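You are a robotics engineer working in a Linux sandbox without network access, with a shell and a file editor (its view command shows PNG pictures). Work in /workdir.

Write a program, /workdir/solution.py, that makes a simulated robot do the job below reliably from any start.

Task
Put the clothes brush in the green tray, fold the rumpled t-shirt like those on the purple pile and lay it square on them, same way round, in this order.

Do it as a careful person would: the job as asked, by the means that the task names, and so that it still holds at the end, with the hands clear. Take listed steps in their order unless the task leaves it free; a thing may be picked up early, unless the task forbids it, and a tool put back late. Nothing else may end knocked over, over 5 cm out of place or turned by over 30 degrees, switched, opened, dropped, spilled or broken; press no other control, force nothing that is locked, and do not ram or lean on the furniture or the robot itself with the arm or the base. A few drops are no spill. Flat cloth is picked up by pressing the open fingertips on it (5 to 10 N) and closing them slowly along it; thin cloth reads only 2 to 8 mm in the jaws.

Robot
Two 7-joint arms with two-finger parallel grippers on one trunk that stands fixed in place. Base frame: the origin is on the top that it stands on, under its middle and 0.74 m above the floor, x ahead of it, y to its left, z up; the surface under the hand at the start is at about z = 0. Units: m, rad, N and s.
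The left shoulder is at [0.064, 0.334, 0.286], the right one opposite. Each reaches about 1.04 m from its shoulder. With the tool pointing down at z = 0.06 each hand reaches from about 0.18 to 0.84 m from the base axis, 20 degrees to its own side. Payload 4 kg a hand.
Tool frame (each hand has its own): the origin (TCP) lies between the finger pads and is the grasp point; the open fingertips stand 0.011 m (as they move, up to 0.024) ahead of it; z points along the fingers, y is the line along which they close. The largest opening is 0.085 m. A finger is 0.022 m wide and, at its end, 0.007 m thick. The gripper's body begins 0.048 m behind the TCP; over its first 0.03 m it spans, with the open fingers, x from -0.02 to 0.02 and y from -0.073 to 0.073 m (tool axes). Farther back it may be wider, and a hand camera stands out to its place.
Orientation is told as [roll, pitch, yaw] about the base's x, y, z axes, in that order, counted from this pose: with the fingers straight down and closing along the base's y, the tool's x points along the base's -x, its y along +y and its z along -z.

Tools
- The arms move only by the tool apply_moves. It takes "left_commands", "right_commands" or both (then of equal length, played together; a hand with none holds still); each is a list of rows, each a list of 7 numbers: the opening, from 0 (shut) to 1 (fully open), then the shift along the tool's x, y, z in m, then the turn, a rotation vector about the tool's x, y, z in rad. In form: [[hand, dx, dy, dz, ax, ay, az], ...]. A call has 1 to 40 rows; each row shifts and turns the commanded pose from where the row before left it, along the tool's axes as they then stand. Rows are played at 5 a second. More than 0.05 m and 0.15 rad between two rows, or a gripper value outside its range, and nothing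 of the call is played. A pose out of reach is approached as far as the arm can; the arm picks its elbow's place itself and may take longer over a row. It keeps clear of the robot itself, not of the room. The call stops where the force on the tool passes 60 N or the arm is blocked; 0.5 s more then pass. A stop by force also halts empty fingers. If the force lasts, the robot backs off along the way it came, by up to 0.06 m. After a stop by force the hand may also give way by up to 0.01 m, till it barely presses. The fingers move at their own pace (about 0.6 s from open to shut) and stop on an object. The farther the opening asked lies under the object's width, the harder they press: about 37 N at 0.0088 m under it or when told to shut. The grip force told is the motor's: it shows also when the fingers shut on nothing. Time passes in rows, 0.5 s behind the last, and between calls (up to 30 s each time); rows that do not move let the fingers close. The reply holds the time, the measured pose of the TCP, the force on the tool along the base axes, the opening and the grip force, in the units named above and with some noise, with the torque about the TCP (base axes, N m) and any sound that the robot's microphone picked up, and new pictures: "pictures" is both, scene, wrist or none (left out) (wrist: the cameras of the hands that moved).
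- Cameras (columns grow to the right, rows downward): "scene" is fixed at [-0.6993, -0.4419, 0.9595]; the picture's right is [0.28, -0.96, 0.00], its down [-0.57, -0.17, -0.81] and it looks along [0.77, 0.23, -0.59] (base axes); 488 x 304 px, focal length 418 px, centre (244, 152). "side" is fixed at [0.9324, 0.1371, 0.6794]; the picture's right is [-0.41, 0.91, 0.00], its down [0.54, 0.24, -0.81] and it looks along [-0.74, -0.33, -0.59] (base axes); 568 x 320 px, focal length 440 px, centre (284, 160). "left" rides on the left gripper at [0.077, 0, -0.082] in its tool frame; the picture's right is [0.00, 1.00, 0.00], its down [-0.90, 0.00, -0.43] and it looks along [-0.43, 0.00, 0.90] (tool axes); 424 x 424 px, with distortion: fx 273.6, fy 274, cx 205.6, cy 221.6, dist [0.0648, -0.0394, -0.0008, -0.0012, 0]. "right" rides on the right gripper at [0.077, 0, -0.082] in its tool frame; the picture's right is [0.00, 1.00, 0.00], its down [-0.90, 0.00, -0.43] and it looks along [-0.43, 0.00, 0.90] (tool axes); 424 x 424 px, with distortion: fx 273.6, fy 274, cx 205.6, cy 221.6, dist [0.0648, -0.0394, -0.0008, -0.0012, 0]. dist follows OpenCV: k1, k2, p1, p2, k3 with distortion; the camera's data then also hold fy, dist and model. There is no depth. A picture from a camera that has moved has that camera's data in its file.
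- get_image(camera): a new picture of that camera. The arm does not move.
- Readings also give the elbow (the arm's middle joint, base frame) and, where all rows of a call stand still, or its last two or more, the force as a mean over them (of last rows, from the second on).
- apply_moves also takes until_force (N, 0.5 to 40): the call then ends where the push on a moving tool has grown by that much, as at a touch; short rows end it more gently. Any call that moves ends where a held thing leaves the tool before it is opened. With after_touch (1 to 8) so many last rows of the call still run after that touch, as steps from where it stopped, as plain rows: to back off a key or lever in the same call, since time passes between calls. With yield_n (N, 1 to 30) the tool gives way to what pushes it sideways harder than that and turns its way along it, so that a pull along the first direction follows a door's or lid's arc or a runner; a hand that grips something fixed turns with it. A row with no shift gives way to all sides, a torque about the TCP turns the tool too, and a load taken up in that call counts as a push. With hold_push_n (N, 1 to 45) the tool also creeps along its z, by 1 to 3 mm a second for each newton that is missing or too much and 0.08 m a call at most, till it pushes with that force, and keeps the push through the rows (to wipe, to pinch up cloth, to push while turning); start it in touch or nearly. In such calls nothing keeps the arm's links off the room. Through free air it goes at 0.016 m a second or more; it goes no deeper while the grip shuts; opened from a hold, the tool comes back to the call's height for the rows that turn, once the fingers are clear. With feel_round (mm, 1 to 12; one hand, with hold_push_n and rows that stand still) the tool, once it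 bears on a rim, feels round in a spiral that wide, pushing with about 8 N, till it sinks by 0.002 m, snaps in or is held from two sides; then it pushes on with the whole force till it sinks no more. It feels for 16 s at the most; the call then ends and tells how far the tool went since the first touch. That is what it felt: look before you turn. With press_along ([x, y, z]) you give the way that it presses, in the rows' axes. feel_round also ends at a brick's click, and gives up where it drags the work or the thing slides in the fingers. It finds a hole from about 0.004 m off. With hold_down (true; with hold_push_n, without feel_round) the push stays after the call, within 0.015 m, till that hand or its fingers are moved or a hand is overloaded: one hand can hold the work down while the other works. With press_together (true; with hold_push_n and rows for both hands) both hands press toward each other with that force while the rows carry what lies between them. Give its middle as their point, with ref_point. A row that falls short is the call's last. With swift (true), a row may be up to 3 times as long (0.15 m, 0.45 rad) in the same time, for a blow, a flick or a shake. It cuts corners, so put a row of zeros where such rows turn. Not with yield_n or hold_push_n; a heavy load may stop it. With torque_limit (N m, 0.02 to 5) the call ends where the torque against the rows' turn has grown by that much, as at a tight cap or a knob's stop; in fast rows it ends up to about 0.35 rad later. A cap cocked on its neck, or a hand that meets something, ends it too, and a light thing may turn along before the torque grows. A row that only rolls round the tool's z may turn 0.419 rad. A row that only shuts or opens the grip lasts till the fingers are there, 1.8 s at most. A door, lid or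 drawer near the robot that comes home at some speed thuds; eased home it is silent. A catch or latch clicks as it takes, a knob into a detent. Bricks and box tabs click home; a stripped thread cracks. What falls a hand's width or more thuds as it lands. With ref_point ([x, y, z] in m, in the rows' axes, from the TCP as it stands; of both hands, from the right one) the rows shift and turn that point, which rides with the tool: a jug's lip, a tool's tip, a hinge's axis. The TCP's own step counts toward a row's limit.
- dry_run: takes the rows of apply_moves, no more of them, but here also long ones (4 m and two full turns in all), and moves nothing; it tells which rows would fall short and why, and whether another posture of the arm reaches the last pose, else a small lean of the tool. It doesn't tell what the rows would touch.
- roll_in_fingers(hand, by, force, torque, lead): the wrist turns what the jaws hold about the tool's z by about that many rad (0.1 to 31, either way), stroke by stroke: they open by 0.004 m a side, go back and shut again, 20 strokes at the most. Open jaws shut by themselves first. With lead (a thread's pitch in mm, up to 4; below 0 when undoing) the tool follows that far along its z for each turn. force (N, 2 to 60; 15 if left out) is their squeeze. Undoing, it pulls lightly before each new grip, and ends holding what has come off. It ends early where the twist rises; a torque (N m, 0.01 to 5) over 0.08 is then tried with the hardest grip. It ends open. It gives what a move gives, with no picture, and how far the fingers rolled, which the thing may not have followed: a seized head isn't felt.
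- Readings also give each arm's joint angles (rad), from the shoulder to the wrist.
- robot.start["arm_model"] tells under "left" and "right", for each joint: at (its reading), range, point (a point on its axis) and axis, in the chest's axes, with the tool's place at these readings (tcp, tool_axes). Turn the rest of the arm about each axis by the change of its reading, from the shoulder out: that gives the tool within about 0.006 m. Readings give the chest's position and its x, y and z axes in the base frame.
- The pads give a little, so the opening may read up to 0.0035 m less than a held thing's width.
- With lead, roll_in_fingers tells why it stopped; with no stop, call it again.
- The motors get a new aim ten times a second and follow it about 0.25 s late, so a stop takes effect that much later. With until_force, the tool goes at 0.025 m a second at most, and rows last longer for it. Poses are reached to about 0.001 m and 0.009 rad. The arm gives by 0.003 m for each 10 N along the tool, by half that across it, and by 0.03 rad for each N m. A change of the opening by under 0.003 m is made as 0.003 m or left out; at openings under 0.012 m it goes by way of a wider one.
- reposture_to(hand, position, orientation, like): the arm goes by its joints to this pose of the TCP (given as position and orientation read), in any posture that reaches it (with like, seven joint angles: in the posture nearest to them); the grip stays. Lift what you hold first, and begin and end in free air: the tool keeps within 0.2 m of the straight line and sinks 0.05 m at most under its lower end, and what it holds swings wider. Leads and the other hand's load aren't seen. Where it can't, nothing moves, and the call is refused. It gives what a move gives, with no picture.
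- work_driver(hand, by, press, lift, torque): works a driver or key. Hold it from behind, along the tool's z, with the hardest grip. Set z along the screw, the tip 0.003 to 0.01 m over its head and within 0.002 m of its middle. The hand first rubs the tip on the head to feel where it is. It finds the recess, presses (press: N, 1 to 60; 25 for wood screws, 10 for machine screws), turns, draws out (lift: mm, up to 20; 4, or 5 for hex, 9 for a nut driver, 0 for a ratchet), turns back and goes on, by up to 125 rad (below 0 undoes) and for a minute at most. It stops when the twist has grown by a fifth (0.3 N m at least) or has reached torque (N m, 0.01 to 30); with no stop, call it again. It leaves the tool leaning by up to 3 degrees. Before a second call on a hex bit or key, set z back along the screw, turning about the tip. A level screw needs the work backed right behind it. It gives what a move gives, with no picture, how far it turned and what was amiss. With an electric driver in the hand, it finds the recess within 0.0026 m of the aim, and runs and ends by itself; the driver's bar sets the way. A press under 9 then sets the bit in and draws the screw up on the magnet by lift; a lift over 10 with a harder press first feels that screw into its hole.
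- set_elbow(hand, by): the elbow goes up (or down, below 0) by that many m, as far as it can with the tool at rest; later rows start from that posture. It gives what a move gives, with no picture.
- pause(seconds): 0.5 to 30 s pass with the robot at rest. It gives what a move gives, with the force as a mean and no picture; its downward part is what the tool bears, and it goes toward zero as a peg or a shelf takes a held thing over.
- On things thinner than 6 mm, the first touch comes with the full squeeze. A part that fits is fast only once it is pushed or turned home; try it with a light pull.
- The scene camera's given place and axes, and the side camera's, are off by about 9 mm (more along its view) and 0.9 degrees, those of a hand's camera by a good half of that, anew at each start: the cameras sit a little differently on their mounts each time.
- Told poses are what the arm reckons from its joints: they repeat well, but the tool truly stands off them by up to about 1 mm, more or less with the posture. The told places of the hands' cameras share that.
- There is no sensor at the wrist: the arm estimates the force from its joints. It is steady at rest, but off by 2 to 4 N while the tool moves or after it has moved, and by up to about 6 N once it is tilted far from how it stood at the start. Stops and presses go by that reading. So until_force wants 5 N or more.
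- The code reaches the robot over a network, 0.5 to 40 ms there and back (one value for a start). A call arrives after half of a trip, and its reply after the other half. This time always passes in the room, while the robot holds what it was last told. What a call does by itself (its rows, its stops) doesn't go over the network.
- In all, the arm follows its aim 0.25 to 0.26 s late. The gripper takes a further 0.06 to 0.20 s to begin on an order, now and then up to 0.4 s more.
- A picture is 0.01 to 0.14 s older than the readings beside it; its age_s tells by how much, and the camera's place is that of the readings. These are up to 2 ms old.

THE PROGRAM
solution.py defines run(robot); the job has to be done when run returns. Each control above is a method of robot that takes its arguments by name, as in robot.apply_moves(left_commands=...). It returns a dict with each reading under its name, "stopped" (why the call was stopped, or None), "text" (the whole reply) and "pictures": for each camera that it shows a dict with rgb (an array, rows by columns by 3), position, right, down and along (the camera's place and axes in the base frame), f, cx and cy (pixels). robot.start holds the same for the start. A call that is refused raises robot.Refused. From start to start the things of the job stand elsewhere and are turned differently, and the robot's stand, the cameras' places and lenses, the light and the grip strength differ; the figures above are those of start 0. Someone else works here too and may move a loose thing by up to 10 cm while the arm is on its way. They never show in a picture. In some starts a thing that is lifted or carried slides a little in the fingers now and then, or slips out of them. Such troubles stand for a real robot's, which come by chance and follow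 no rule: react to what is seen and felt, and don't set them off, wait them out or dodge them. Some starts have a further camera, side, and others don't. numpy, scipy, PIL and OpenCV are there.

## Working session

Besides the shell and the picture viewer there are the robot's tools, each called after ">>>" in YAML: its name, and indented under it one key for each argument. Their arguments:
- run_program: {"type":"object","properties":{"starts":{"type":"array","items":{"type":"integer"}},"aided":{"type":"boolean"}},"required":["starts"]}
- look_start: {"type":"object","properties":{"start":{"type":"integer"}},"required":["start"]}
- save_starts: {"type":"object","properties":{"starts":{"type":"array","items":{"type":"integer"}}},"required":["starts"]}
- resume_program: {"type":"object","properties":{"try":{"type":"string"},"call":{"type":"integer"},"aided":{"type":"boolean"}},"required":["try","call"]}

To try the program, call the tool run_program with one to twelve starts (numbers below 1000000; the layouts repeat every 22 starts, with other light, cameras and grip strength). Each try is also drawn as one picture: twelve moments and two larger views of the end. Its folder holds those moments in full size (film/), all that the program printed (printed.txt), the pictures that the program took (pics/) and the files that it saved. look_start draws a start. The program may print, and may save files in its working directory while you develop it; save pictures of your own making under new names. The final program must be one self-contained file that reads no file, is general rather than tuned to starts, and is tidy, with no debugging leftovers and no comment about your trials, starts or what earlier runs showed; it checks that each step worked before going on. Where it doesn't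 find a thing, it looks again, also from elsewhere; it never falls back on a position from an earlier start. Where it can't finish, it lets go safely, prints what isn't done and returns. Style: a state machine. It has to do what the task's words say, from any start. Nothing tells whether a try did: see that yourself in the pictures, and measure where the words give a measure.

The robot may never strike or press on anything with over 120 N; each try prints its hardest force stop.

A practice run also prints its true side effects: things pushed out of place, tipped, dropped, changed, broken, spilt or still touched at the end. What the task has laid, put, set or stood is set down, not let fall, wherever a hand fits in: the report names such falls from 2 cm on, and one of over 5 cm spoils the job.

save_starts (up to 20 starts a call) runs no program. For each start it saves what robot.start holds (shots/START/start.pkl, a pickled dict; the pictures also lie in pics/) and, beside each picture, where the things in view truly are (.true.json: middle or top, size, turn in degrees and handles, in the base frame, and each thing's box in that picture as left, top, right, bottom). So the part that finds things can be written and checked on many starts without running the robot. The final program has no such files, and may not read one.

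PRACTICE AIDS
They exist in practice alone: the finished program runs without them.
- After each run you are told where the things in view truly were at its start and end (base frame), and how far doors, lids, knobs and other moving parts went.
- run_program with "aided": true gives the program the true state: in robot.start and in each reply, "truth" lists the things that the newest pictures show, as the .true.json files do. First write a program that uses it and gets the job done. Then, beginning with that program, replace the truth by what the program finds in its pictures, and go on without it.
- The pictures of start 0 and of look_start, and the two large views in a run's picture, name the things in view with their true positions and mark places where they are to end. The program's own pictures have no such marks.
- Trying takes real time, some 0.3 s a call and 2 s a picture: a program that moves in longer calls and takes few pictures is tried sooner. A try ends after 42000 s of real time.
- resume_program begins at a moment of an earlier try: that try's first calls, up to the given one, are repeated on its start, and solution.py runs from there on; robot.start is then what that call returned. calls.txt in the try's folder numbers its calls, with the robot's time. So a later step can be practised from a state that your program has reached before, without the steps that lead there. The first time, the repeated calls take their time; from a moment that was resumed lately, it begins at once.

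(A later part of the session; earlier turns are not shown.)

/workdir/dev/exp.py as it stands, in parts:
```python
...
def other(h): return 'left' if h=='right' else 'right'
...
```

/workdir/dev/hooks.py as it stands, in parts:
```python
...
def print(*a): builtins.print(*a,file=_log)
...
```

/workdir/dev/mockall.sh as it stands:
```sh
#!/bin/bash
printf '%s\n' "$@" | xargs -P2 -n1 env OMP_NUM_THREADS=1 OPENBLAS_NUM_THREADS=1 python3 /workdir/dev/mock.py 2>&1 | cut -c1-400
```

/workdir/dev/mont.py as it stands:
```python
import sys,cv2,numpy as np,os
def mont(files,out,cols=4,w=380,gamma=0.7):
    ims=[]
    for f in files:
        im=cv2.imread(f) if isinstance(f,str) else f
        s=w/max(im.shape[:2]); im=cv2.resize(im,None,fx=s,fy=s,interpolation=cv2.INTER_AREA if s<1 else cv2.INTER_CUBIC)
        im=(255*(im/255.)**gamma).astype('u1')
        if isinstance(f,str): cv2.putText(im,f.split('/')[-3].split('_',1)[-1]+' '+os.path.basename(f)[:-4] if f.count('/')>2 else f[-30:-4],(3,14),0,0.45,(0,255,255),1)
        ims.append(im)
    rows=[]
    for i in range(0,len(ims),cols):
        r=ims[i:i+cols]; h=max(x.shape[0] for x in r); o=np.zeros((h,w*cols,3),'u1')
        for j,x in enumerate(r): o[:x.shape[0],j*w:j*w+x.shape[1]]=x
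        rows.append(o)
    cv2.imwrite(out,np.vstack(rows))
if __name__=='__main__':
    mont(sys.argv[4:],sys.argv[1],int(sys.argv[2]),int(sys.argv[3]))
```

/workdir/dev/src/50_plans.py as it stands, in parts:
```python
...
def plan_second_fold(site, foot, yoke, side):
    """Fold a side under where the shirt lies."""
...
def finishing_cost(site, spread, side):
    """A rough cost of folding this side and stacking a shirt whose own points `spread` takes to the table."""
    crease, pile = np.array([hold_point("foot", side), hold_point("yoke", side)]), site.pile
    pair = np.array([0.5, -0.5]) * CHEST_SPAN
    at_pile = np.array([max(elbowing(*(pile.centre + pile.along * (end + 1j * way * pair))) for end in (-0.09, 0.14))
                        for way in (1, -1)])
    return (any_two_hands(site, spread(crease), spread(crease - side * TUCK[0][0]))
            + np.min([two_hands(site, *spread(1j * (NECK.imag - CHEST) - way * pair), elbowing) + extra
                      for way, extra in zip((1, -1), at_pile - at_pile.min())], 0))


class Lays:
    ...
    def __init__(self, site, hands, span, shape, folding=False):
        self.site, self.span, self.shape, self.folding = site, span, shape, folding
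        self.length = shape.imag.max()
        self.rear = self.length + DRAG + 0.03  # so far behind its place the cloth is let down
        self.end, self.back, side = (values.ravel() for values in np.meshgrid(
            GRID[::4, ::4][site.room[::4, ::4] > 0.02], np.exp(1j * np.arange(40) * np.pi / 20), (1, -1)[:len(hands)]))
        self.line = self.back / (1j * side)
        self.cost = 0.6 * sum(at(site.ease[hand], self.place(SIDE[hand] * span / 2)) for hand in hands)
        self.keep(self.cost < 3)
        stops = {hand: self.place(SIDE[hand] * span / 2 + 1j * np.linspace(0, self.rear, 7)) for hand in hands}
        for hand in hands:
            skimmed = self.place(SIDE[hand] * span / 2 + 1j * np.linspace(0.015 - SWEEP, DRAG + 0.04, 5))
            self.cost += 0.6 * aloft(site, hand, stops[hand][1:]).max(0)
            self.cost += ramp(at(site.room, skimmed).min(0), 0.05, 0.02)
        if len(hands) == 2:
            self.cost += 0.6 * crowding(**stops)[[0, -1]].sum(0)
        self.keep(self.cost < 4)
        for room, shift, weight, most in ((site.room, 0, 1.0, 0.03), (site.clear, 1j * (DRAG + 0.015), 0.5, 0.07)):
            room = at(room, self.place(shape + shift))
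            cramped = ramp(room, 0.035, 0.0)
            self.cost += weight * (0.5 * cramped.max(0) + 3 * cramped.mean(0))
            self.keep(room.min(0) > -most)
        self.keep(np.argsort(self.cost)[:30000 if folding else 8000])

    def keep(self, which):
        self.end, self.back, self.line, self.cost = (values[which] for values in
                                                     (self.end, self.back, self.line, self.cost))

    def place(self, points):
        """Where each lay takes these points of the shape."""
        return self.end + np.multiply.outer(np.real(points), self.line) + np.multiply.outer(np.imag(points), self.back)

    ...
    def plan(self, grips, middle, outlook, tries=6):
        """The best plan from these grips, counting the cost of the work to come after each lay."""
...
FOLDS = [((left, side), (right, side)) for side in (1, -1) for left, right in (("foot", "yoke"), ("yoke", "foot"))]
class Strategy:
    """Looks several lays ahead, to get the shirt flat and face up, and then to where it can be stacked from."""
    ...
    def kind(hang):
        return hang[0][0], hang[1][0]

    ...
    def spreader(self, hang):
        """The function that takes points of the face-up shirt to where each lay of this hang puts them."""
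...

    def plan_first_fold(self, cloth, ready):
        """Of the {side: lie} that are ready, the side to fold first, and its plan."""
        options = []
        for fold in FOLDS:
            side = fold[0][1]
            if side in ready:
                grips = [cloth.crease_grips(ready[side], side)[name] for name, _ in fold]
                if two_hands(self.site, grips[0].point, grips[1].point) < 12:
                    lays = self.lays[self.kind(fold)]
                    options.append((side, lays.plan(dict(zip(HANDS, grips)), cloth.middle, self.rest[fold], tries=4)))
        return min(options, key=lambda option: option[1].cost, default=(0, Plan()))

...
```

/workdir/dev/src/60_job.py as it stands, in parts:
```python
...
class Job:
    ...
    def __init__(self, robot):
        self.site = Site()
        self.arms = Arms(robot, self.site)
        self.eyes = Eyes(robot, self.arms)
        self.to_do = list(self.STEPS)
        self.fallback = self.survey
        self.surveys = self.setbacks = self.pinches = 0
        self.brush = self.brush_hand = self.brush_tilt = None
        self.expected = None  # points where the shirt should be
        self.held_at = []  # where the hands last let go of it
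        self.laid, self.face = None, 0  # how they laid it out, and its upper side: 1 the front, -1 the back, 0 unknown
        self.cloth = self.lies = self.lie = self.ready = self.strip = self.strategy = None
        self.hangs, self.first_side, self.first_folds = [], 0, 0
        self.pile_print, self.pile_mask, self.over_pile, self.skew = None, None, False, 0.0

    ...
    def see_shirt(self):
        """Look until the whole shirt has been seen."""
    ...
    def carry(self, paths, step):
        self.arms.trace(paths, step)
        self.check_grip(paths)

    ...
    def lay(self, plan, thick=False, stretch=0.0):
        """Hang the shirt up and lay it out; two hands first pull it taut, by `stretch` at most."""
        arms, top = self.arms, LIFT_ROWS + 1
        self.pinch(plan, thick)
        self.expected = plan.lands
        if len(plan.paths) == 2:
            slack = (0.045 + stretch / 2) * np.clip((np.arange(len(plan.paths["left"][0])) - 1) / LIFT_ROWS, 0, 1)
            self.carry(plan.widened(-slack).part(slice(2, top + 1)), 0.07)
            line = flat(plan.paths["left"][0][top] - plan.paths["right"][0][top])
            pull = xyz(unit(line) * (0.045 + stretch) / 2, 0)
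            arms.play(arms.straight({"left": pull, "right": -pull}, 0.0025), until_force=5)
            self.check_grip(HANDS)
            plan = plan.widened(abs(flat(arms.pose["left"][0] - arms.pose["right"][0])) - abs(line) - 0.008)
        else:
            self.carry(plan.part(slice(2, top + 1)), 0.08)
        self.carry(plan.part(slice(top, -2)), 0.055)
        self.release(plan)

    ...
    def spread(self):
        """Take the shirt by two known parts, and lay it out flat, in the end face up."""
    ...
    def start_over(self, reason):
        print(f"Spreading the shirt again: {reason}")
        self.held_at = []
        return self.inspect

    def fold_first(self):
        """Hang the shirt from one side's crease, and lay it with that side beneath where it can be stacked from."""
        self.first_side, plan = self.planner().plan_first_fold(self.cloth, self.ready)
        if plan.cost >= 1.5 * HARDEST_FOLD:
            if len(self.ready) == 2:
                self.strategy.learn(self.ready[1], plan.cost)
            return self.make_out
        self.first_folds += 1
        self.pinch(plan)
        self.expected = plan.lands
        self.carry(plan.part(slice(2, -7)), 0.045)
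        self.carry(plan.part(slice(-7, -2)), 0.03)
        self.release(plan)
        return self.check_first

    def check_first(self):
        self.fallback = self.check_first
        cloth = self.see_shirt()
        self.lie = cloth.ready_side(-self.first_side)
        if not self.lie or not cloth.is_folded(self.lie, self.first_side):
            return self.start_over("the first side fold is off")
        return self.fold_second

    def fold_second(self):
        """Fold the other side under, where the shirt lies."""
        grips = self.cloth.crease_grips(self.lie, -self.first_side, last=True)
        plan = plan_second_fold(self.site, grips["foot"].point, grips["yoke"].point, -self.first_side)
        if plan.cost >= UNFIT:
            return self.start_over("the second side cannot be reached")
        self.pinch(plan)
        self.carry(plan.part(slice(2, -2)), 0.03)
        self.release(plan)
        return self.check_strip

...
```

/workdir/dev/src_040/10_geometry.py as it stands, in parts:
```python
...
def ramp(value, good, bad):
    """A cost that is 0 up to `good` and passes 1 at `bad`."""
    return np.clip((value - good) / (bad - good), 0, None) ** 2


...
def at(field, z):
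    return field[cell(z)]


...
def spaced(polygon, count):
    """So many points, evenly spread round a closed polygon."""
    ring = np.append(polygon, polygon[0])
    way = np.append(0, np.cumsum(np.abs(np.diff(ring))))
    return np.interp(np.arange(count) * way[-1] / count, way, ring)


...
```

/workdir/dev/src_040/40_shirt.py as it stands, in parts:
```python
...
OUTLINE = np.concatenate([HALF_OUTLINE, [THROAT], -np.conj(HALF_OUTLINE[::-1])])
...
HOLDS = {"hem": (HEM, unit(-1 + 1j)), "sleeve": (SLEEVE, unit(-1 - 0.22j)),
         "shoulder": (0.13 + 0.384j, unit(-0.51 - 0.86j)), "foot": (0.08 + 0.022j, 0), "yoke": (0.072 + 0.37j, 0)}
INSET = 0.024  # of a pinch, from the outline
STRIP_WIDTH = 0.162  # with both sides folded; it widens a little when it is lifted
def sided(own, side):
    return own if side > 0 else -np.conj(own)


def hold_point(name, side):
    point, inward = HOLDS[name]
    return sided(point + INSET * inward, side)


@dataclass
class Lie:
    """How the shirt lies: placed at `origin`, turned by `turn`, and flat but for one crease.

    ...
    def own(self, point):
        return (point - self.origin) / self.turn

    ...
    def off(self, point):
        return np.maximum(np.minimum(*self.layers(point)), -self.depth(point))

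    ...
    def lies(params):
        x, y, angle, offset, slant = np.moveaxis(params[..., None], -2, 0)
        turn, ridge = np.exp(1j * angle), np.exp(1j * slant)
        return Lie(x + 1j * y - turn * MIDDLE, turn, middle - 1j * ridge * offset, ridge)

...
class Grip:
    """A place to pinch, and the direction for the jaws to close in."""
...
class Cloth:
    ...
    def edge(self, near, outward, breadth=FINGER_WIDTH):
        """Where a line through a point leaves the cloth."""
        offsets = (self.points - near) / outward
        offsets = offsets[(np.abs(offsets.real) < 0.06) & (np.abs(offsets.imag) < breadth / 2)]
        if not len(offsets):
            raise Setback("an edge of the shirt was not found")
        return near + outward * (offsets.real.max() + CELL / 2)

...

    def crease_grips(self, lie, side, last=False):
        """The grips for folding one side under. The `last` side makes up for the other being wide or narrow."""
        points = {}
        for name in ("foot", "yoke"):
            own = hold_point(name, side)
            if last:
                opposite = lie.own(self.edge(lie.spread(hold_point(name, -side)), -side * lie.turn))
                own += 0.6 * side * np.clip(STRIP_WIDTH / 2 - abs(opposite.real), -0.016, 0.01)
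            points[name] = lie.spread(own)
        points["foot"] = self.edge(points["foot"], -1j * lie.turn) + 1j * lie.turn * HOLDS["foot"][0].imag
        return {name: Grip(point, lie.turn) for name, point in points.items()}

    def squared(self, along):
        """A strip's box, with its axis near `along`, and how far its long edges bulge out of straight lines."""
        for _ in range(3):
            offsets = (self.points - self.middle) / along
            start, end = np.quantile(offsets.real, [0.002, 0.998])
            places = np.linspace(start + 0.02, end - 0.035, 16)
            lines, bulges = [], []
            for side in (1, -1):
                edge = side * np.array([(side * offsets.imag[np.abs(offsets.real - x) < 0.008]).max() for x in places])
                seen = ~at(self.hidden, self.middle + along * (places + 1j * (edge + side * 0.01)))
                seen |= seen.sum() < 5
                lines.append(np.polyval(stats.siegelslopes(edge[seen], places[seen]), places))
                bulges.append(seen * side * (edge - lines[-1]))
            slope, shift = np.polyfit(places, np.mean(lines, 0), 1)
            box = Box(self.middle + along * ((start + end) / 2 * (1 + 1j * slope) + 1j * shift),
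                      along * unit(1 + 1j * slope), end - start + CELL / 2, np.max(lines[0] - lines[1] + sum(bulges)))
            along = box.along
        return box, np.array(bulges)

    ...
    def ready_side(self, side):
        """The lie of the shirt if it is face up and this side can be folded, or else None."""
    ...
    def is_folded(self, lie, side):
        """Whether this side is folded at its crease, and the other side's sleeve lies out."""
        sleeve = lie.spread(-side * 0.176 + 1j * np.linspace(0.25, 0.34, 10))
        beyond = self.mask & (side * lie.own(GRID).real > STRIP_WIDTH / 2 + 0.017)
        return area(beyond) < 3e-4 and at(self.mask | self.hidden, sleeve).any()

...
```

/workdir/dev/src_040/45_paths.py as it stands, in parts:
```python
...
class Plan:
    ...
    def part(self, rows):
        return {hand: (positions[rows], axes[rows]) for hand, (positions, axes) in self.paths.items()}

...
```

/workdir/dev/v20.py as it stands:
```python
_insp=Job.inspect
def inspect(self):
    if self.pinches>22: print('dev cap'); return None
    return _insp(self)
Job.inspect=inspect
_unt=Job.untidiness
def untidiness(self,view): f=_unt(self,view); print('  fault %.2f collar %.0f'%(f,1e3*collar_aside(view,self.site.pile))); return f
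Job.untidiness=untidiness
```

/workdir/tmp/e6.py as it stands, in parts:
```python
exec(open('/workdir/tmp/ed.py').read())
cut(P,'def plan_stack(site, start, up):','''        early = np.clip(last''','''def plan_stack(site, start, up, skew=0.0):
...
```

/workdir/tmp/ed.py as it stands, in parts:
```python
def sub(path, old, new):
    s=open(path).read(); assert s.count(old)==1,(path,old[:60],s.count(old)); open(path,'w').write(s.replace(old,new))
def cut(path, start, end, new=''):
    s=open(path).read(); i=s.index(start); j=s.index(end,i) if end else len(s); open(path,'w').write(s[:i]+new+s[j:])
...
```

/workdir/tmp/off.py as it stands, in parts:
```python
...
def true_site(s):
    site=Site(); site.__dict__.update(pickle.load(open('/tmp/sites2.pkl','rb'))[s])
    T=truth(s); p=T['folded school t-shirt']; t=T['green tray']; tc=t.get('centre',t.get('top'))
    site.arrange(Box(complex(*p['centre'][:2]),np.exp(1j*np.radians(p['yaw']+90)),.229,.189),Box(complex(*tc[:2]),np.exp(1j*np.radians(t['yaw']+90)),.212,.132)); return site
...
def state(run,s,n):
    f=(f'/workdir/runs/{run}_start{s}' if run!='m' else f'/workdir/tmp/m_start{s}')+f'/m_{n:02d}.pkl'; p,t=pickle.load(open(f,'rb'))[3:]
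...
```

```bash
cd /workdir; F=""; for s in 220 221 224 227 228 230 231 237 238 239; do F="$F $(ls runs/040_start$s/f_*after.png | tail -1)"; done; python3 dev/mont.py tmp/m040f.png 5 360 $F
```

```text
(no output)
```

View /workdir/tmp/m040f.png

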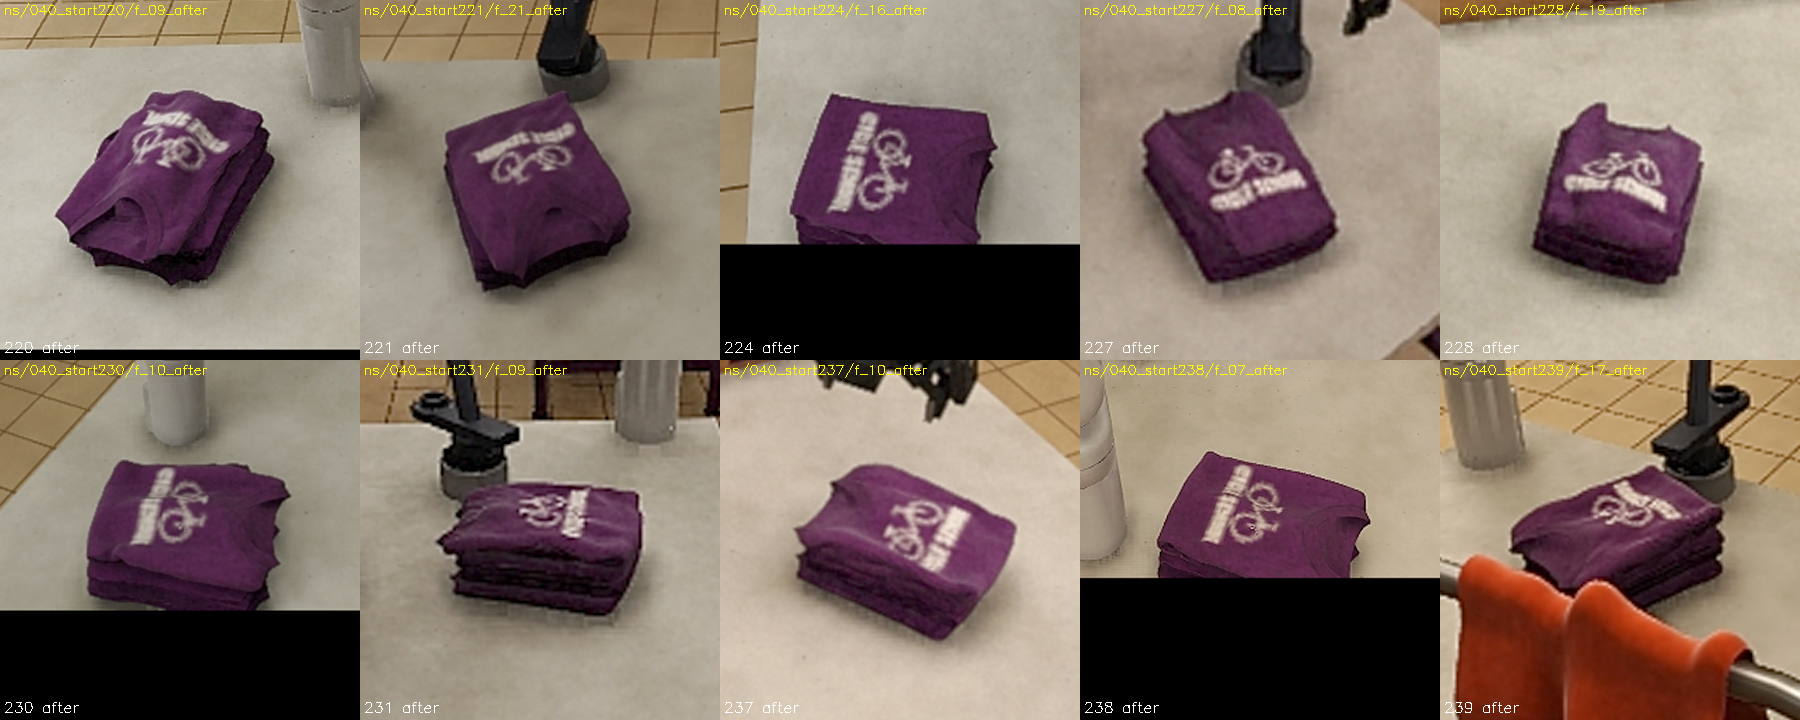

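```bash
cd /workdir; cat > tmp/t_land.py <<'E'
exec(open('/workdir/tmp/off.py').read())
for s in map(int,sys.argv[1:]):
    site=state('040',236,4)[1] if s==236 else true_site(s)
    t=time.time(); S=Strategy(site); out=[]
    for fold in FOLDS:
        lays=S.lays[S.kind(fold)]; c=lays.cost+S.rest[fold]; sp=S.spreader(fold); side=fold[0][1]
        crease=sided(0.09+1j*np.linspace(0,0.41,60),side); other=spaced(OUTLINE,200); other=other[side*other.real<0.07]
        A,B=sp(sided(0.072+1j*np.linspace(0,0.41,60),side)),sp(other)
        for k in np.argsort(c)[:3]:
            if c[k]<40: out.append((c[k],at(site.clear,A[:,k]-0.012*lays.back[k]).min(),at(site.clear,B[:,k]).min()))
    print(s,'%.0fs'%(time.time()-t),*['%.1f:%3.0f/%3.0f'%(c,1e3*a,1e3*b) for c,a,b in sorted(out)[:7]],sep='  ',flush=True)
E
export OMP_NUM_THREADS=1 OPENBLAS_NUM_THREADS=1; (python3 tmp/t_land.py 236 0 1 2 4 5 6 7 8 9 10 > tmp/l1.txt &  python3 tmp/t_land.py 11 12 13 14 15 16 17 18 19 20 21 > tmp/l2.txt; wait); cat tmp/l1.txt tmp/l2.txt
```

```text
Still running in the background as job /tmp/bash_jobs.1000/1e567a86cfbc (pid 6595).
```

```bash
cd /workdir; cat tmp/l1.txt tmp/l2.txt; uptime
```

```text
236  104s  2.2: 54/ 50  2.2:149/ 23  2.3: 40/ 35  2.3:130/ 26  2.3:-15/ 58  2.4: 47/ 66  2.4: 50/ 46
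0  114s  1.5: 25/ 68  1.7: 18/ 82  1.8: 12/114  1.9: 54/ 50  2.4: 35/ 34  2.4: 26/ 26  2.5: 40/ 50
1  89s  2.8: 94/ 30  3.5:  7/ 86  3.8: 75/ 59  3.9: 48/ 79  3.9: 98/  9  4.0: 36/ 28  4.0: 21/ 44
2  96s  2.2: 25/ 82  2.3: 71/ 78  2.4: 18/ 60  3.6: 39/ 66  3.6: 66/ 18  3.8: 82/ 23  6.6: -2/-12
4  89s  2.7: 46/115  3.0:112/ 98  4.0: 43/ 37  4.1:150/ 43  4.5: 84/ 31  4.5: 32/ -2  5.3: 82/ 18
5  103s  2.4: 41/ 66  2.5: 49/ 58  3.2: 41/ 39  3.9: 34/ -7  4.2: 50/-16  4.7:  9/ 18  6.3: 18/  2
6  65s  3.3: 48/ 32  3.7:  4/ 54  3.8: 52/ 30  4.0: 47/ 12  4.1: 35/ 22  4.5: 43/ 21  7.4:  7/ 18
7  83s  2.9: 46/ 82  2.9:-20/ 78  3.0:-15/ 57  3.5: 28/ -4  4.0:109/ 46  4.1: 21/-11  4.2: 43/ 64
8  93s  2.3:  4/ 74  2.9: -6/ 87  3.0: 36/ 57  3.7: 21/ -6  4.6: 45/-18  4.7: 35/-21  7.2: 52/  2
9  115s  2.3: 15/102  2.4: 49/ 91  2.5: 18/ 73  3.3:100/ 57  3.4: 28/ 12  3.6: 41/ -6  3.7: 46/ 37
10  122s  2.5: 16/ 82  3.1: 43/ 38  3.2: 42/ 30  3.3: 54/ 38  3.4: 46/ 42  4.2: 26/ 26  5.1: 86/ 26
11  53s  2.5: -4/ 58  2.5: -7/ 82  3.6: 59/ 32  3.7:  9/ 92  4.2:124/ 48  4.7:128/ 11
12  60s  3.1: 29/ 41  3.8: 58/ 30  4.1: 41/ 54  4.2: -7/  9  4.4: 39/  2  4.4: 20/ 52  17.3:-11/-20
13  77s  1.8: 34/ 77  1.9: 25/ 96  2.1: -7/ 89  3.8:113/ 32  3.9:120/ 35  4.1: 36/ 12  4.4: 52/ 12
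14  87s  2.1: 21/ 68  2.9: 12/ 52  3.0: 36/ 52  3.9: 24/ 25  5.0: 47/-32  5.9: 28/-27  7.0: 22/ 16
15  106s  2.0: 35/ 32  2.2: 75/ 49  2.4: 46/ 58  2.4: 79/ 52  3.3: 24/ 94  3.4: 41/ 52  3.5:100/ 32
16  98s  2.1:123/ 30  2.2: 54/ 50  2.2:149/ 21  2.3: 40/ 35  2.3:-16/ 58  2.4: 47/ 66  2.4: 50/ 46
17  106s  2.2: 14/ 89  2.4:  9/ 98  2.5: 76/ 68  2.5: 27/ 72  2.7: -2/ 68  3.1: 73/ 73  3.5: 26/ -7
18  121s  1.5: 50/ 54  1.7: 54/ 46  1.7:109/ 32  1.8: 32/ 62  2.1: 71/ 35  2.2: 41/ 50  2.4:116/ 26
19  90s  3.9: 50/ 20  3.9: 35/  2  3.9:  4/ 78  4.0: 70/ 55  4.0: 26/ 63  4.3: 62/  4  4.3: -2/ 71
20  122s  1.9: 34/ 38  2.0: 20/ 58  2.4: 54/ 38  2.9: 46/ 42  3.6: 42/ 42  3.7:108/ 21  3.8:102/ 42
21  119s  2.5: 80/ 32  2.7: 41/ 43  2.8: 41/ 47  3.2: 57/ 72  3.5: 30/ 59  3.5: 69/ 62  3.7:111/ -7
 20:16:06 up  8:36,  0 users,  load average: 1.67, 1.92, 1.40
```

```bash
cd /workdir; sed -n 190,200p runs/040_start239/calls.txt | cut -c1-300; python3 - <<'E'
import glob,re,numpy as np
rows=[]
for f in sorted(glob.glob('/workdir/runs/03[3-9]_*/log.txt')+glob.glob('/workdir/runs/040_*/log.txt')):
    t=open(f).read()
    for m in re.finditer(r'== fold_first[^\n]*\n  plan left \(([^)]*)\) -> \(([^)]*)\) lean (\S+) max (\S+) end (\S+).*?\n  plan right \(([^)]*)\) -> \(([^)]*)\) lean (\S+) max (\S+) end (\S+)[^\n]*\n((?:(?!== )[^\n]*\n)*)== check_first((?:(?!== )[^\n]*\n)*)',t):
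        k=re.search(r'folded (\w+) (\S+) \[([^]]*)\]',m[12])
        if not k: continue
        c=lambda s:complex(*map(float,s.split(',')))
        w=list(map(int,k[3].split()))
        L=[l for l in m[11].split('\n') if ' l [' in l and ' r [' in l and 'repost' not in l]
        P=[[np.array(list(map(float,re.search(h+r' \[([^]]*)\]',l)[1].split()))) for h in(' l',' r')] for l in L]
        a,b,s=P[-5],P[-4],P[-2]
        d=[complex(*(b[i]-a[i])[:2]) for i in(0,1)]; u=sum(d)/abs(sum(d))
        print(f[14:-8],k[2],'end',m[5],m[10],'run %3.0f %3.0f'%tuple(1e3*(x/u).real for x in d),'sweep %3.0f %3.0f'%tuple(1e3*(complex(*(s[i]-b[i])[:2])/u).real for i in(0,1)),'dir %4.0f'%np.degrees(np.angle(u)),m[2],m[7],w)
E
```

```text
190 456.3 s apply_moves
191 456.3 s get_image
192 456.4 s get_image
193 457.6 s apply_moves
194 458.7 s apply_moves
195 466.2 s apply_moves
196 474.9 s apply_moves
197 476.9 s apply_moves
198 479.4 s apply_moves
199 480.5 s apply_moves
200 481.6 s apply_moves
033_start176 -1 end 0.00 0.40 run 183 183 sweep  30  30 dir  171 0.316,0.006 0.270,-0.353 [86, 83, 87, 91, 101]
033_start182 -1 end 0.33 0.00 run 190 189 sweep  24  25 dir  -27 0.627,-0.125 0.472,-0.439 [77, 78, 79, 81, 87]
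033_start188 -1 end 0.77 0.20 run 180 188 sweep  30  30 dir  -45 0.673,-0.189 0.431,-0.459 [80, 71, 65, 74, 81]
033_start189 -1 end 0.13 0.26 run 189 188 sweep  24  31 dir -126 0.334,-0.192 0.621,-0.400 [80, 77, 68, 64, 64]
033_start190 1 end 0.20 0.20 run 178 184 sweep  30  24 dir   90 0.607,0.219 0.249,0.219 [101, 97, 91, 90, 85]
033_start190 1 end 0.20 0.24 run 183 182 sweep  20  25 dir   90 0.600,0.219 0.255,0.219 [112, 99, 85, 77, 80]
033_start190 1 end 0.20 0.20 run 178 185 sweep  30  24 dir   90 0.607,0.219 0.249,0.219 [90, 86, 86, 93, 90]
033_start191 -1 end 0.20 0.13 run 183 187 sweep  24  30 dir  171 0.289,0.323 0.228,-0.028 [97, 86, 80, 81, 85]
033_start192 -1 end 0.00 0.20 run 183 183 sweep  30  24 dir -180 0.304,-0.010 0.309,-0.366 [76, 80, 84, 89, 92]
033_start193 1 end 0.13 0.00 run 183 189 sweep  30  29 dir   36 0.368,0.353 0.578,0.065 [89, 85, 82, 80, 82]
033_start194 1 end 0.00 0.13 run 189 189 sweep  24  24 dir    0 0.616,0.103 0.616,-0.254 [89, 88, 88, 95, 102]
033_start194 -1 end 0.20 0.24 run 176 187 sweep  31  31 dir  144 0.382,0.161 0.161,-0.125 [96, 89, 93, 96, 98]
033_start195 -1 end 0.26 0.13 run 188 189 sweep  24  29 dir   -9 0.628,0.053 0.572,-0.301 [93, 87, 86, 85, 88]
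033_start196 -1 end 0.00 0.40 run 188 183 sweep  30  30 dir -180 0.256,0.024 0.267,-0.336 [93, 85, 85, 89, 94]
034_start199 -1 end 0.26 0.42 run 188 183 sweep  30  25 dir   54 0.362,0.425 0.644,0.207 [59, 63, 68, 73, 78]
034_start200 1 end 0.13 0.20 run 189 188 sweep  30  32 dir   45 0.474,0.033 0.724,-0.225 [78, 71, 72, 79, 85]
034_start202 -1 end 0.33 0.61 run 182 173 sweep  31  25 dir  180 0.309,0.325 0.319,-0.033 [84, 82, 79, 80, 84]
034_start203 1 end 0.33 0.20 run 188 189 sweep  26  30 dir   36 0.381,0.365 0.590,0.077 [74, 75, 77, 84, 94]
034_start205 -1 end 0.20 0.33 run 190 184 sweep  31  31 dir -144 0.266,-0.197 0.476,-0.486 [72, 74, 78, 82, 91]
034_start206 -1 end 0.00 0.24 run 183 190 sweep  31  24 dir  153 0.417,0.275 0.259,-0.048 [69, 75, 77, 85, 93]
034_start207 1 end 0.20 0.00 run 178 189 sweep  30  29 dir  117 0.518,0.232 0.217,0.084 [70, 68, 75, 82, 83]
034_start208 1 end 0.20 0.55 run 187 177 sweep  31  30 dir -126 0.175,-0.186 0.468,-0.392 [54, 60, 67, 79, 88]
034_start209 -1 end 0.47 0.39 run 181 188 sweep  25  30 dir   -9 0.633,-0.124 0.589,-0.472 [90, 85, 86, 86, 85]
034_start211 -1 end 0.13 0.24 run 188 183 sweep  25  30 dir -126 0.333,-0.191 0.627,-0.398 [72, 78, 79, 82, 86]
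034_start213 1 end 0.33 0.20 run 182 190 sweep  30  29 dir  117 0.553,0.314 0.245,0.156 [85, 78, 72, 72, 76]
034_start219 -1 end 0.61 0.20 run 179 182 sweep  24  31 dir -171 0.227,0.314 0.273,-0.044 [78, 67, 66, 68, 65]
040_start220 1 end 0.24 0.24 run 181 188 sweep  31  30 dir  -72 0.625,-0.171 0.292,-0.294 [93, 89, 84, 86, 82]
040_start221 1 end 0.24 0.13 run 181 189 sweep  29  22 dir   -0 0.609,-0.075 0.616,-0.429 [71, 79, 75, 78, 78]
040_start221 1 end 0.24 0.13 run 182 188 sweep  30  23 dir    0 0.609,-0.075 0.616,-0.429 [99, 92, 85, 77, 74]
040_start222 -1 end 0.20 0.26 run 188 188 sweep  31  30 dir -126 0.306,-0.154 0.588,-0.368 [86, 78, 78, 83, 89]
040_start222 -1 end 0.00 0.33 run 190 181 sweep  29  31 dir -126 0.300,-0.158 0.595,-0.364 [85, 79, 72, 69, 72]
040_start222 1 end 0.13 0.20 run 189 188 sweep  30  30 dir   45 0.474,0.032 0.722,-0.226 [77, 82, 89, 97, 109]
040_start224 1 end 0.24 0.20 run 189 188 sweep  31  23 dir   45 0.400,0.404 0.643,0.141 [75, 71, 70, 75, 82]
040_start224 1 end 0.20 0.24 run 188 188 sweep  30  29 dir   45 0.398,0.406 0.643,0.141 [99, 88, 80, 78, 78]
040_start227 -1 end 0.20 0.33 run 189 182 sweep  29  29 dir -144 0.251,-0.212 0.461,-0.501 [71, 67, 68, 66, 64]
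040_start228 1 end 0.33 0.20 run 188 188 sweep  30  29 dir   36 0.376,0.368 0.591,0.073 [82, 74, 78, 80, 88]
040_start228 1 end 0.33 0.20 run 188 189 sweep  29  29 dir   36 0.378,0.367 0.590,0.074 [102, 88, 76, 67, 58]
040_start230 1 end 0.20 0.40 run 188 182 sweep  23  29 dir -108 0.212,-0.234 0.557,-0.339 [86, 79, 78, 80, 81]
040_start231 -1 end 0.42 0.26 run 183 188 sweep  30  30 dir  -18 0.658,-0.158 0.562,-0.498 [99, 90, 84, 81, 81]
040_start237 1 end 0.13 0.00 run 181 188 sweep  30  30 dir   36 0.368,0.354 0.578,0.065 [87, 85, 85, 87, 91]
040_start238 1 end 0.20 0.33 run 188 181 sweep  30  30 dir -108 0.246,-0.122 0.582,-0.232 [86, 84, 85, 87, 93]
040_start239 -1 end 0.42 0.42 run 183 183 sweep  30  30 dir   63 0.322,0.445 0.626,0.259 [90, 89, 92, 102, 103]
040_start239 -1 end 0.42 0.42 run 182 182 sweep  30  29 dir   63 0.323,0.445 0.625,0.260 [89, 87, 94, 105, 109]
040_start239 -1 end 0.20 0.40 run 182 181 sweep  30  24 dir   63 0.316,0.441 0.629,0.258 [95, 93, 94, 99, 102]
040_start239 -1 end 0.20 0.40 run 182 182 sweep  30  24 dir   63 0.318,0.440 0.627,0.259 [102, 96, 96, 97, 97]
```

```bash
cd /workdir; cat > tmp/e41.py <<'E'
exec(open('/workdir/tmp/ed.py').read())
sub(P,'''            self.keep(room.min(0) > -most)
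''','''            self.keep(room.min(0) > -most)
        if folding:  # a crease that lands against something is dented
            crease = self.place(np.linspace(-0.6, 0.6, 32) * span - 0.012j)
            self.cost += 2 * ramp(at(site.clear, crease).min(0), 0.02, 0.0)
''')
sub(P,'''    def plan_first_fold(self, cloth, ready):
''','''    def vary(self, lands):
        """Make it dearer for a first fold to land on these points again, in case the place is what spoils it."""
        for fold in FOLDS:
            lays = self.lays[self.kind(fold)]
            self.rest[fold] += 0.8 * (np.abs(lays.place(lays.shape.mean()) - lands.mean()) < 0.02)

    def plan_first_fold(self, cloth, ready, inset=0.0):
''')
sub(P,"cloth.crease_grips(ready[side], side)[name]","cloth.crease_grips(ready[side], side, inset)[name]")
sub(P,'''    crease, pile = np.array([hold_point("foot", side), hold_point("yoke", side)]), site.pile
''','''    crease, pile = crease_points(side), site.pile
''')
sub(S,'''    return sided(point + INSET * inward, side)
''','''    return sided(point + INSET * inward, side)


def crease_points(side):
    return np.array([hold_point("foot", side), hold_point("yoke", side)])
''')
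cut(S,'    def crease_grips(self','    def squared(self','''    def crease_grips(self, lie, side, inset):
        """The grips for folding one side under, so much farther in than its crease."""
        foot, yoke = lie.spread(crease_points(side) - side * inset)
        foot = self.edge(foot, -1j * lie.turn) + 1j * lie.turn * HOLDS["foot"][0].imag
        return {"foot": Grip(foot, lie.turn), "yoke": Grip(yoke, lie.turn)}

    def excess(self, lie, side):
        """How much too wide a folded side is, at its foot and at its yoke."""
        edges = np.array([self.edge(point, side * lie.turn) for point in lie.spread(crease_points(side))])
        return side * lie.own(edges).real - STRIP_WIDTH / 2

''')
sub(J,"self.hangs, self.first_side, self.first_folds = [], 0, 0","self.hangs, self.first_side, self.first_folds, self.inset = [], 0, 0, 0.0")
sub(J,"plan_first_fold(self.cloth, self.ready)","plan_first_fold(self.cloth, self.ready, self.inset)")
sub(J,'''        self.expected = plan.lands
        self.carry(plan.part(slice(2, -7)), 0.045)
''','''        self.expected = plan.lands
        self.strategy.vary(plan.lands)
        self.carry(plan.part(slice(2, -7)), 0.045)
''')
cut(J,'    def check_first(self):','        plan = plan_second_fold(','''    def check_first(self):
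        """If the side has come out a little too wide, its crease is taken farther in next time."""
        self.fallback = self.check_first
        cloth = self.see_shirt()
        self.lie = cloth.ready_side(-self.first_side)
        if self.lie and cloth.is_folded(self.lie, self.first_side):
            return self.fold_second
        self.fallback = self.inspect
        if self.lie and (excess := cloth.excess(self.lie, self.first_side)).max() < 0.035:
            self.inset = np.clip(self.inset + 0.4 * excess.mean(), 0, 0.01)
        return self.start_over("the first side fold is off")

    def fold_second(self):
        """Fold the other side under, where the shirt lies. It makes up for the first being wide or narrow."""
        excess = self.cloth.excess(self.lie, self.first_side)
        grips = self.cloth.crease_grips(self.lie, -self.first_side, 0.6 * np.clip(excess, -0.01, 0.016))
''')
E
python3 tmp/e41.py; diff -r dev/src_040 dev/src; cat dev/build.sh; cat tmp/ed.py
```

```text
diff -r dev/src_040/40_shirt.py dev/src/40_shirt.py
26a27,30
> def crease_points(side):
>     return np.array([hold_point("foot", side), hold_point("yoke", side)])
> 
> 
169,179c173,182
<     def crease_grips(self, lie, side, last=False):
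<         """The grips for folding one side under. The `last` side makes up for the other being wide or narrow."""
<         points = {}
<         for name in ("foot", "yoke"):
<             own = hold_point(name, side)
<             if last:
<                 opposite = lie.own(self.edge(lie.spread(hold_point(name, -side)), -side * lie.turn))
<                 own += 0.6 * side * np.clip(STRIP_WIDTH / 2 - abs(opposite.real), -0.016, 0.01)
<             points[name] = lie.spread(own)
<         points["foot"] = self.edge(points["foot"], -1j * lie.turn) + 1j * lie.turn * HOLDS["foot"][0].imag
<         return {name: Grip(point, lie.turn) for name, point in points.items()}
---
>     def crease_grips(self, lie, side, inset):
>         """The grips for folding one side under, so much farther in than its crease."""
>         foot, yoke = lie.spread(crease_points(side) - side * inset)
>         foot = self.edge(foot, -1j * lie.turn) + 1j * lie.turn * HOLDS["foot"][0].imag
>         return {"foot": Grip(foot, lie.turn), "yoke": Grip(yoke, lie.turn)}
> 
>     def excess(self, lie, side):
>         """How much too wide a folded side is, at its foot and at its yoke."""
>         edges = np.array([self.edge(point, side * lie.turn) for point in lie.spread(crease_points(side))])
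>         return side * lie.own(edges).real - STRIP_WIDTH / 2
diff -r dev/src_040/50_plans.py dev/src/50_plans.py
109c109
<     crease, pile = np.array([hold_point("foot", side), hold_point("yoke", side)]), site.pile
---
>     crease, pile = crease_points(side), site.pile
146a147,149
>         if folding:  # a crease that lands against something is dented
>             crease = self.place(np.linspace(-0.6, 0.6, 32) * span - 0.012j)
>             self.cost += 2 * ramp(at(site.clear, crease).min(0), 0.02, 0.0)
345c348,354
<     def plan_first_fold(self, cloth, ready):
---
>     def vary(self, lands):
>         """Make it dearer for a first fold to land on these points again, in case the place is what spoils it."""
>         for fold in FOLDS:
>             lays = self.lays[self.kind(fold)]
>             self.rest[fold] += 0.8 * (np.abs(lays.place(lays.shape.mean()) - lands.mean()) < 0.02)
> 
>     def plan_first_fold(self, cloth, ready, inset=0.0):
351c360
<                 grips = [cloth.crease_grips(ready[side], side)[name] for name, _ in fold]
---
>                 grips = [cloth.crease_grips(ready[side], side, inset)[name] for name, _ in fold]
diff -r dev/src_040/60_job.py dev/src/60_job.py
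21c21
<         self.hangs, self.first_side, self.first_folds = [], 0, 0
---
>         self.hangs, self.first_side, self.first_folds, self.inset = [], 0, 0, 0.0
375c375
<         self.first_side, plan = self.planner().plan_first_fold(self.cloth, self.ready)
---
>         self.first_side, plan = self.planner().plan_first_fold(self.cloth, self.ready, self.inset)
382a383
>         self.strategy.vary(plan.lands)
388a390
>         """If the side has come out a little too wide, its crease is taken farther in next time."""
392,394c394,399
<         if not self.lie or not cloth.is_folded(self.lie, self.first_side):
<             return self.start_over("the first side fold is off")
<         return self.fold_second
---
>         if self.lie and cloth.is_folded(self.lie, self.first_side):
>             return self.fold_second
>         self.fallback = self.inspect
>         if self.lie and (excess := cloth.excess(self.lie, self.first_side)).max() < 0.035:
>             self.inset = np.clip(self.inset + 0.4 * excess.mean(), 0, 0.01)
>         return self.start_over("the first side fold is off")
397,398c402,404
<         """Fold the other side under, where the shirt lies."""
<         grips = self.cloth.crease_grips(self.lie, -self.first_side, last=True)
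---
>         """Fold the other side under, where the shirt lies. It makes up for the first being wide or narrow."""
>         excess = self.cloth.excess(self.lie, self.first_side)
>         grips = self.cloth.crease_grips(self.lie, -self.first_side, 0.6 * np.clip(excess, -0.01, 0.016))
#!/bin/bash
# usage: build.sh [variant file]  -> dev build with hooks; build.sh final -> clean build
cd /workdir
if [ "$1" = final ]; then cat dev/src/*.py > solution.py; else cat dev/src/*.py dev/hooks.py $1 > solution.py; echo "finish_hooks()" >> solution.py; fi
python3 -m py_compile solution.py && wc -l solution.py
def sub(path, old, new):
    s=open(path).read(); assert s.count(old)==1,(path,old[:60],s.count(old)); open(path,'w').write(s.replace(old,new))
def cut(path, start, end, new=''):
    s=open(path).read(); i=s.index(start); j=s.index(end,i) if end else len(s); open(path,'w').write(s[:i]+new+s[j:])
G,A,V,S,W,B,P,J=['/workdir/dev/src/'+n+'.py' for n in '10_geometry 20_arms 30_sight 40_shirt 45_paths 48_brush 50_plans 60_job'.split()]
```

```bash
cd /workdir; dev/build.sh dev/v20.py; time dev/mockall.sh 16 11; for s in 16 11; do grep -E "^picture|TRACE|fault|folded|Done|done" tmp/m_start$s/log.txt | tr '\n' ';' | cut -c1-900; echo; done
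```

```text
2273 solution.py
11 t871 bad 1 D0.7 D0.7 O1.7 shsh15.8 F4.7 G0.3 T1.8 X0.9 D0.6 O1.7 hesl17.0 hesl16.4 F4.8 G0.5 T3.1 X0.9 D0.6 O1.7 hesl17.0 hesl16.3 F5.2 G0.3 T2.8 X0.9 | ['Not done: lay it on the pile'] Not done: lay it on  neck -0.046 0.364
16 t829 bad 0 D1.0 D0.6 O1.2 shsh7.8 hehe5.9 F3.1 G0.3 T2.5 X1.0 D0.6 O1.1 hesl10.4 F3.9 G0.4 T2.2 X1.0 D0.6 O1.3 shsh7.3 F3.4 G0.3 T2.7 | [] Done. neck 0.094 -0.014
picture 1 draw_out 1.0;picture 2 draw_out 0.6;picture 3 open_strip 1.2;picture 4 spread_shsh 7.8;picture 5 spread_hehe 5.9;picture 6 fold_first 3.1;  folded True 1 [83 83 79 79 79] [157 157 156 226 180] y -3 423 print (0.000,0.273);picture 7 fold_second 0.3;picture 8 stack 2.5;  fault 1.22 collar -28;picture 9 take_off 1.0;picture 10 draw_out 0.6;picture 11 open_strip 1.1;picture 12 spread_hesl 10.4;picture 13 fold_first 3.9;  folded True 1 [88 85 84 83 81] [157 156 156 227 178] y -5 423 print (0.005,0.272);picture 14 fold_second 0.4;picture 15 stack 2.2;  fault 0.87 collar -20;picture 16 take_off 1.0;picture 17 draw_out 0.6;picture 18 open_strip 1.3;picture 19 spread_shsh 7.3;picture 20 fold_first 3.4;  folded True 1 [83 84 83 81 80] [156 156 155 225 173] y -2 423 print (0.000,0.274);picture 21 fold_second 0.3;picture 22 stack 2.7;  fault 0.96 collar -22;Done.;

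picture 1 draw_out 0.7;picture 2 draw_out 0.7;picture 3 open_strip 1.7;picture 4 spread_shsh 15.8;picture 5 fold_first 4.7;  folded True 1 [86 87 84 86 85] [155 158 157 224 170] y -6 424 print (0.001,0.276);picture 6 fold_second 0.3;picture 7 stack 1.8;  fault 1.39 collar 32;picture 8 take_off 0.9;picture 9 draw_out 0.6;picture 10 open_strip 1.7;picture 11 spread_hesl 17.0;picture 12 spread_hesl 16.4;picture 13 fold_first 4.8;  folded True -1 [92 87 82 84 82] [158 158 159 228 174] y -4 424 print (-0.006,0.278);picture 14 fold_second 0.5;picture 15 stack 3.1;  fault 1.22 collar 28;picture 16 take_off 0.9;picture 17 draw_out 0.6;picture 18 open_strip 1.7;picture 19 spread_hesl 17.0;picture 20 spread_hesl 16.3;picture 21 fold_first 5.2;  folded True 1 [92 89 86 87 84] [145 156 155 226 172] y -3 427 print (0.001,0.279);picture 22 fold_second 0.3;picture 23 stack 2.8;  fault 1.13 collar 26;pi

real	2m41.660s
user	4m2.196s
sys	0m16.309s
```

```bash
cd /workdir; python3 - <<'E'
import numpy as np
D={220:((.279,-.515,-106),(.265,-.521),(.393,-.553)),221:((.242,-.006,-63),(.24,-.006),(.348,.048)),224:((.674,.391,25),(.681,.383),(.627,.479)),227:((.219,-.045,118),(.227,-.044),(.109,-.1)),228:((.537,.422,15),(.543,.414),(.498,.525)),230:((.183,-.544,-76),(.175,-.541),(.287,-.505)),231:((.249,-.107,119),(.255,-.108),(.155,-.175)),237:((.565,.41,78),(.577,.41),(.458,.421)),238:((.273,-.414,-123),(.266,-.412),(.367,-.469)),239:((.222,.026,-113),(.213,.033),(.321,-.014))}
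for s,(p,m,n) in D.items():
    f=lambda q:(complex(*q[:2])-complex(*p[:2]))/np.exp(1j*np.radians(p[2]+90))*1e3
    print(s,s%22,np.round(f(m)),np.round(f(n)))
E
cat dev/src/10_geometry.py | head -40
```

```text
220 0 (-12-10j) (120-5j)
221 1 (-2+1j) (119-0j)
224 4 (-10-3j) (100+5j)
227 7 (-8+3j) (123-3j)
228 8 (-9-4j) (110+11j)
230 10 (-7+5j) (110+13j)
231 11 (-5+4j) (115+14j)
237 17 (-12-2j) (107+11j)
238 18 (-7-2j) (109+5j)
239 19 (-11+3j) (107+2j)
"""Put the clothes brush in the green tray, then fold the t-shirt and lay it on its pile.

Points and directions on the table are complex numbers, x + iy in the base frame.
The job itself is the state machine `Job` at the end of this file.
"""
from dataclasses import dataclass, replace

import cv2
import numpy as np
from scipy import ndimage, stats
from scipy.spatial.transform import Rotation, Slerp


class Setback(Exception):
    """A step did not work out; the job lets go, looks again and carries on."""


# ----------------------------------------------------------------------------- plane geometry

CELL = 0.004
CORNER = -0.5 - 1.1j
GRID = CORNER + CELL * (np.arange(400)[:, None] + 1j * np.arange(550))


def unit(z):
    return z / np.maximum(np.abs(z), 1e-9)


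def dot(a, b):
    return (np.conj(a) * b).real


def cross(a, b):
    """Positive where b points to the left of a."""
    return (np.conj(a) * b).imag


def mirror(z, point, along):
    return point + along ** 2 * np.conj(z - point)
```

```bash
cd /workdir; dev/build.sh final; cp -r dev/src dev/src_041; cp solution.py dev/final_041.py; awk 'length>120' solution.py | wc -l; python3 -m pyflakes solution.py 2>&1 | head; grep -nE "open\(|pickle|imwrite|truth|start[0-9]" solution.py | head; grep -n "print(" solution.py
```

```text
2135 solution.py
0
python3.13: No module named pyflakes
897:    def falls_open(self, first, second):
1612:                opens = lie.falls_open(*(hold_point(*hold) for hold in hang))
1662:                print(f"{state.__name__}: {setback}")
1670:            print(f"The arms stay where they are: {setback}")
1671:        print("Not done: " + "; ".join(self.to_do) if self.to_do else "Done.")
1893:                print(f"letting go: {setback}")
1934:            print("No room was found to fold the shirt in.")
1937:            print("The shirt could not be got to lie flat.")
2001:        print(f"Spreading the shirt again: {reason}")
2121:        print("The shirt does not lie neatly on the pile.")
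```

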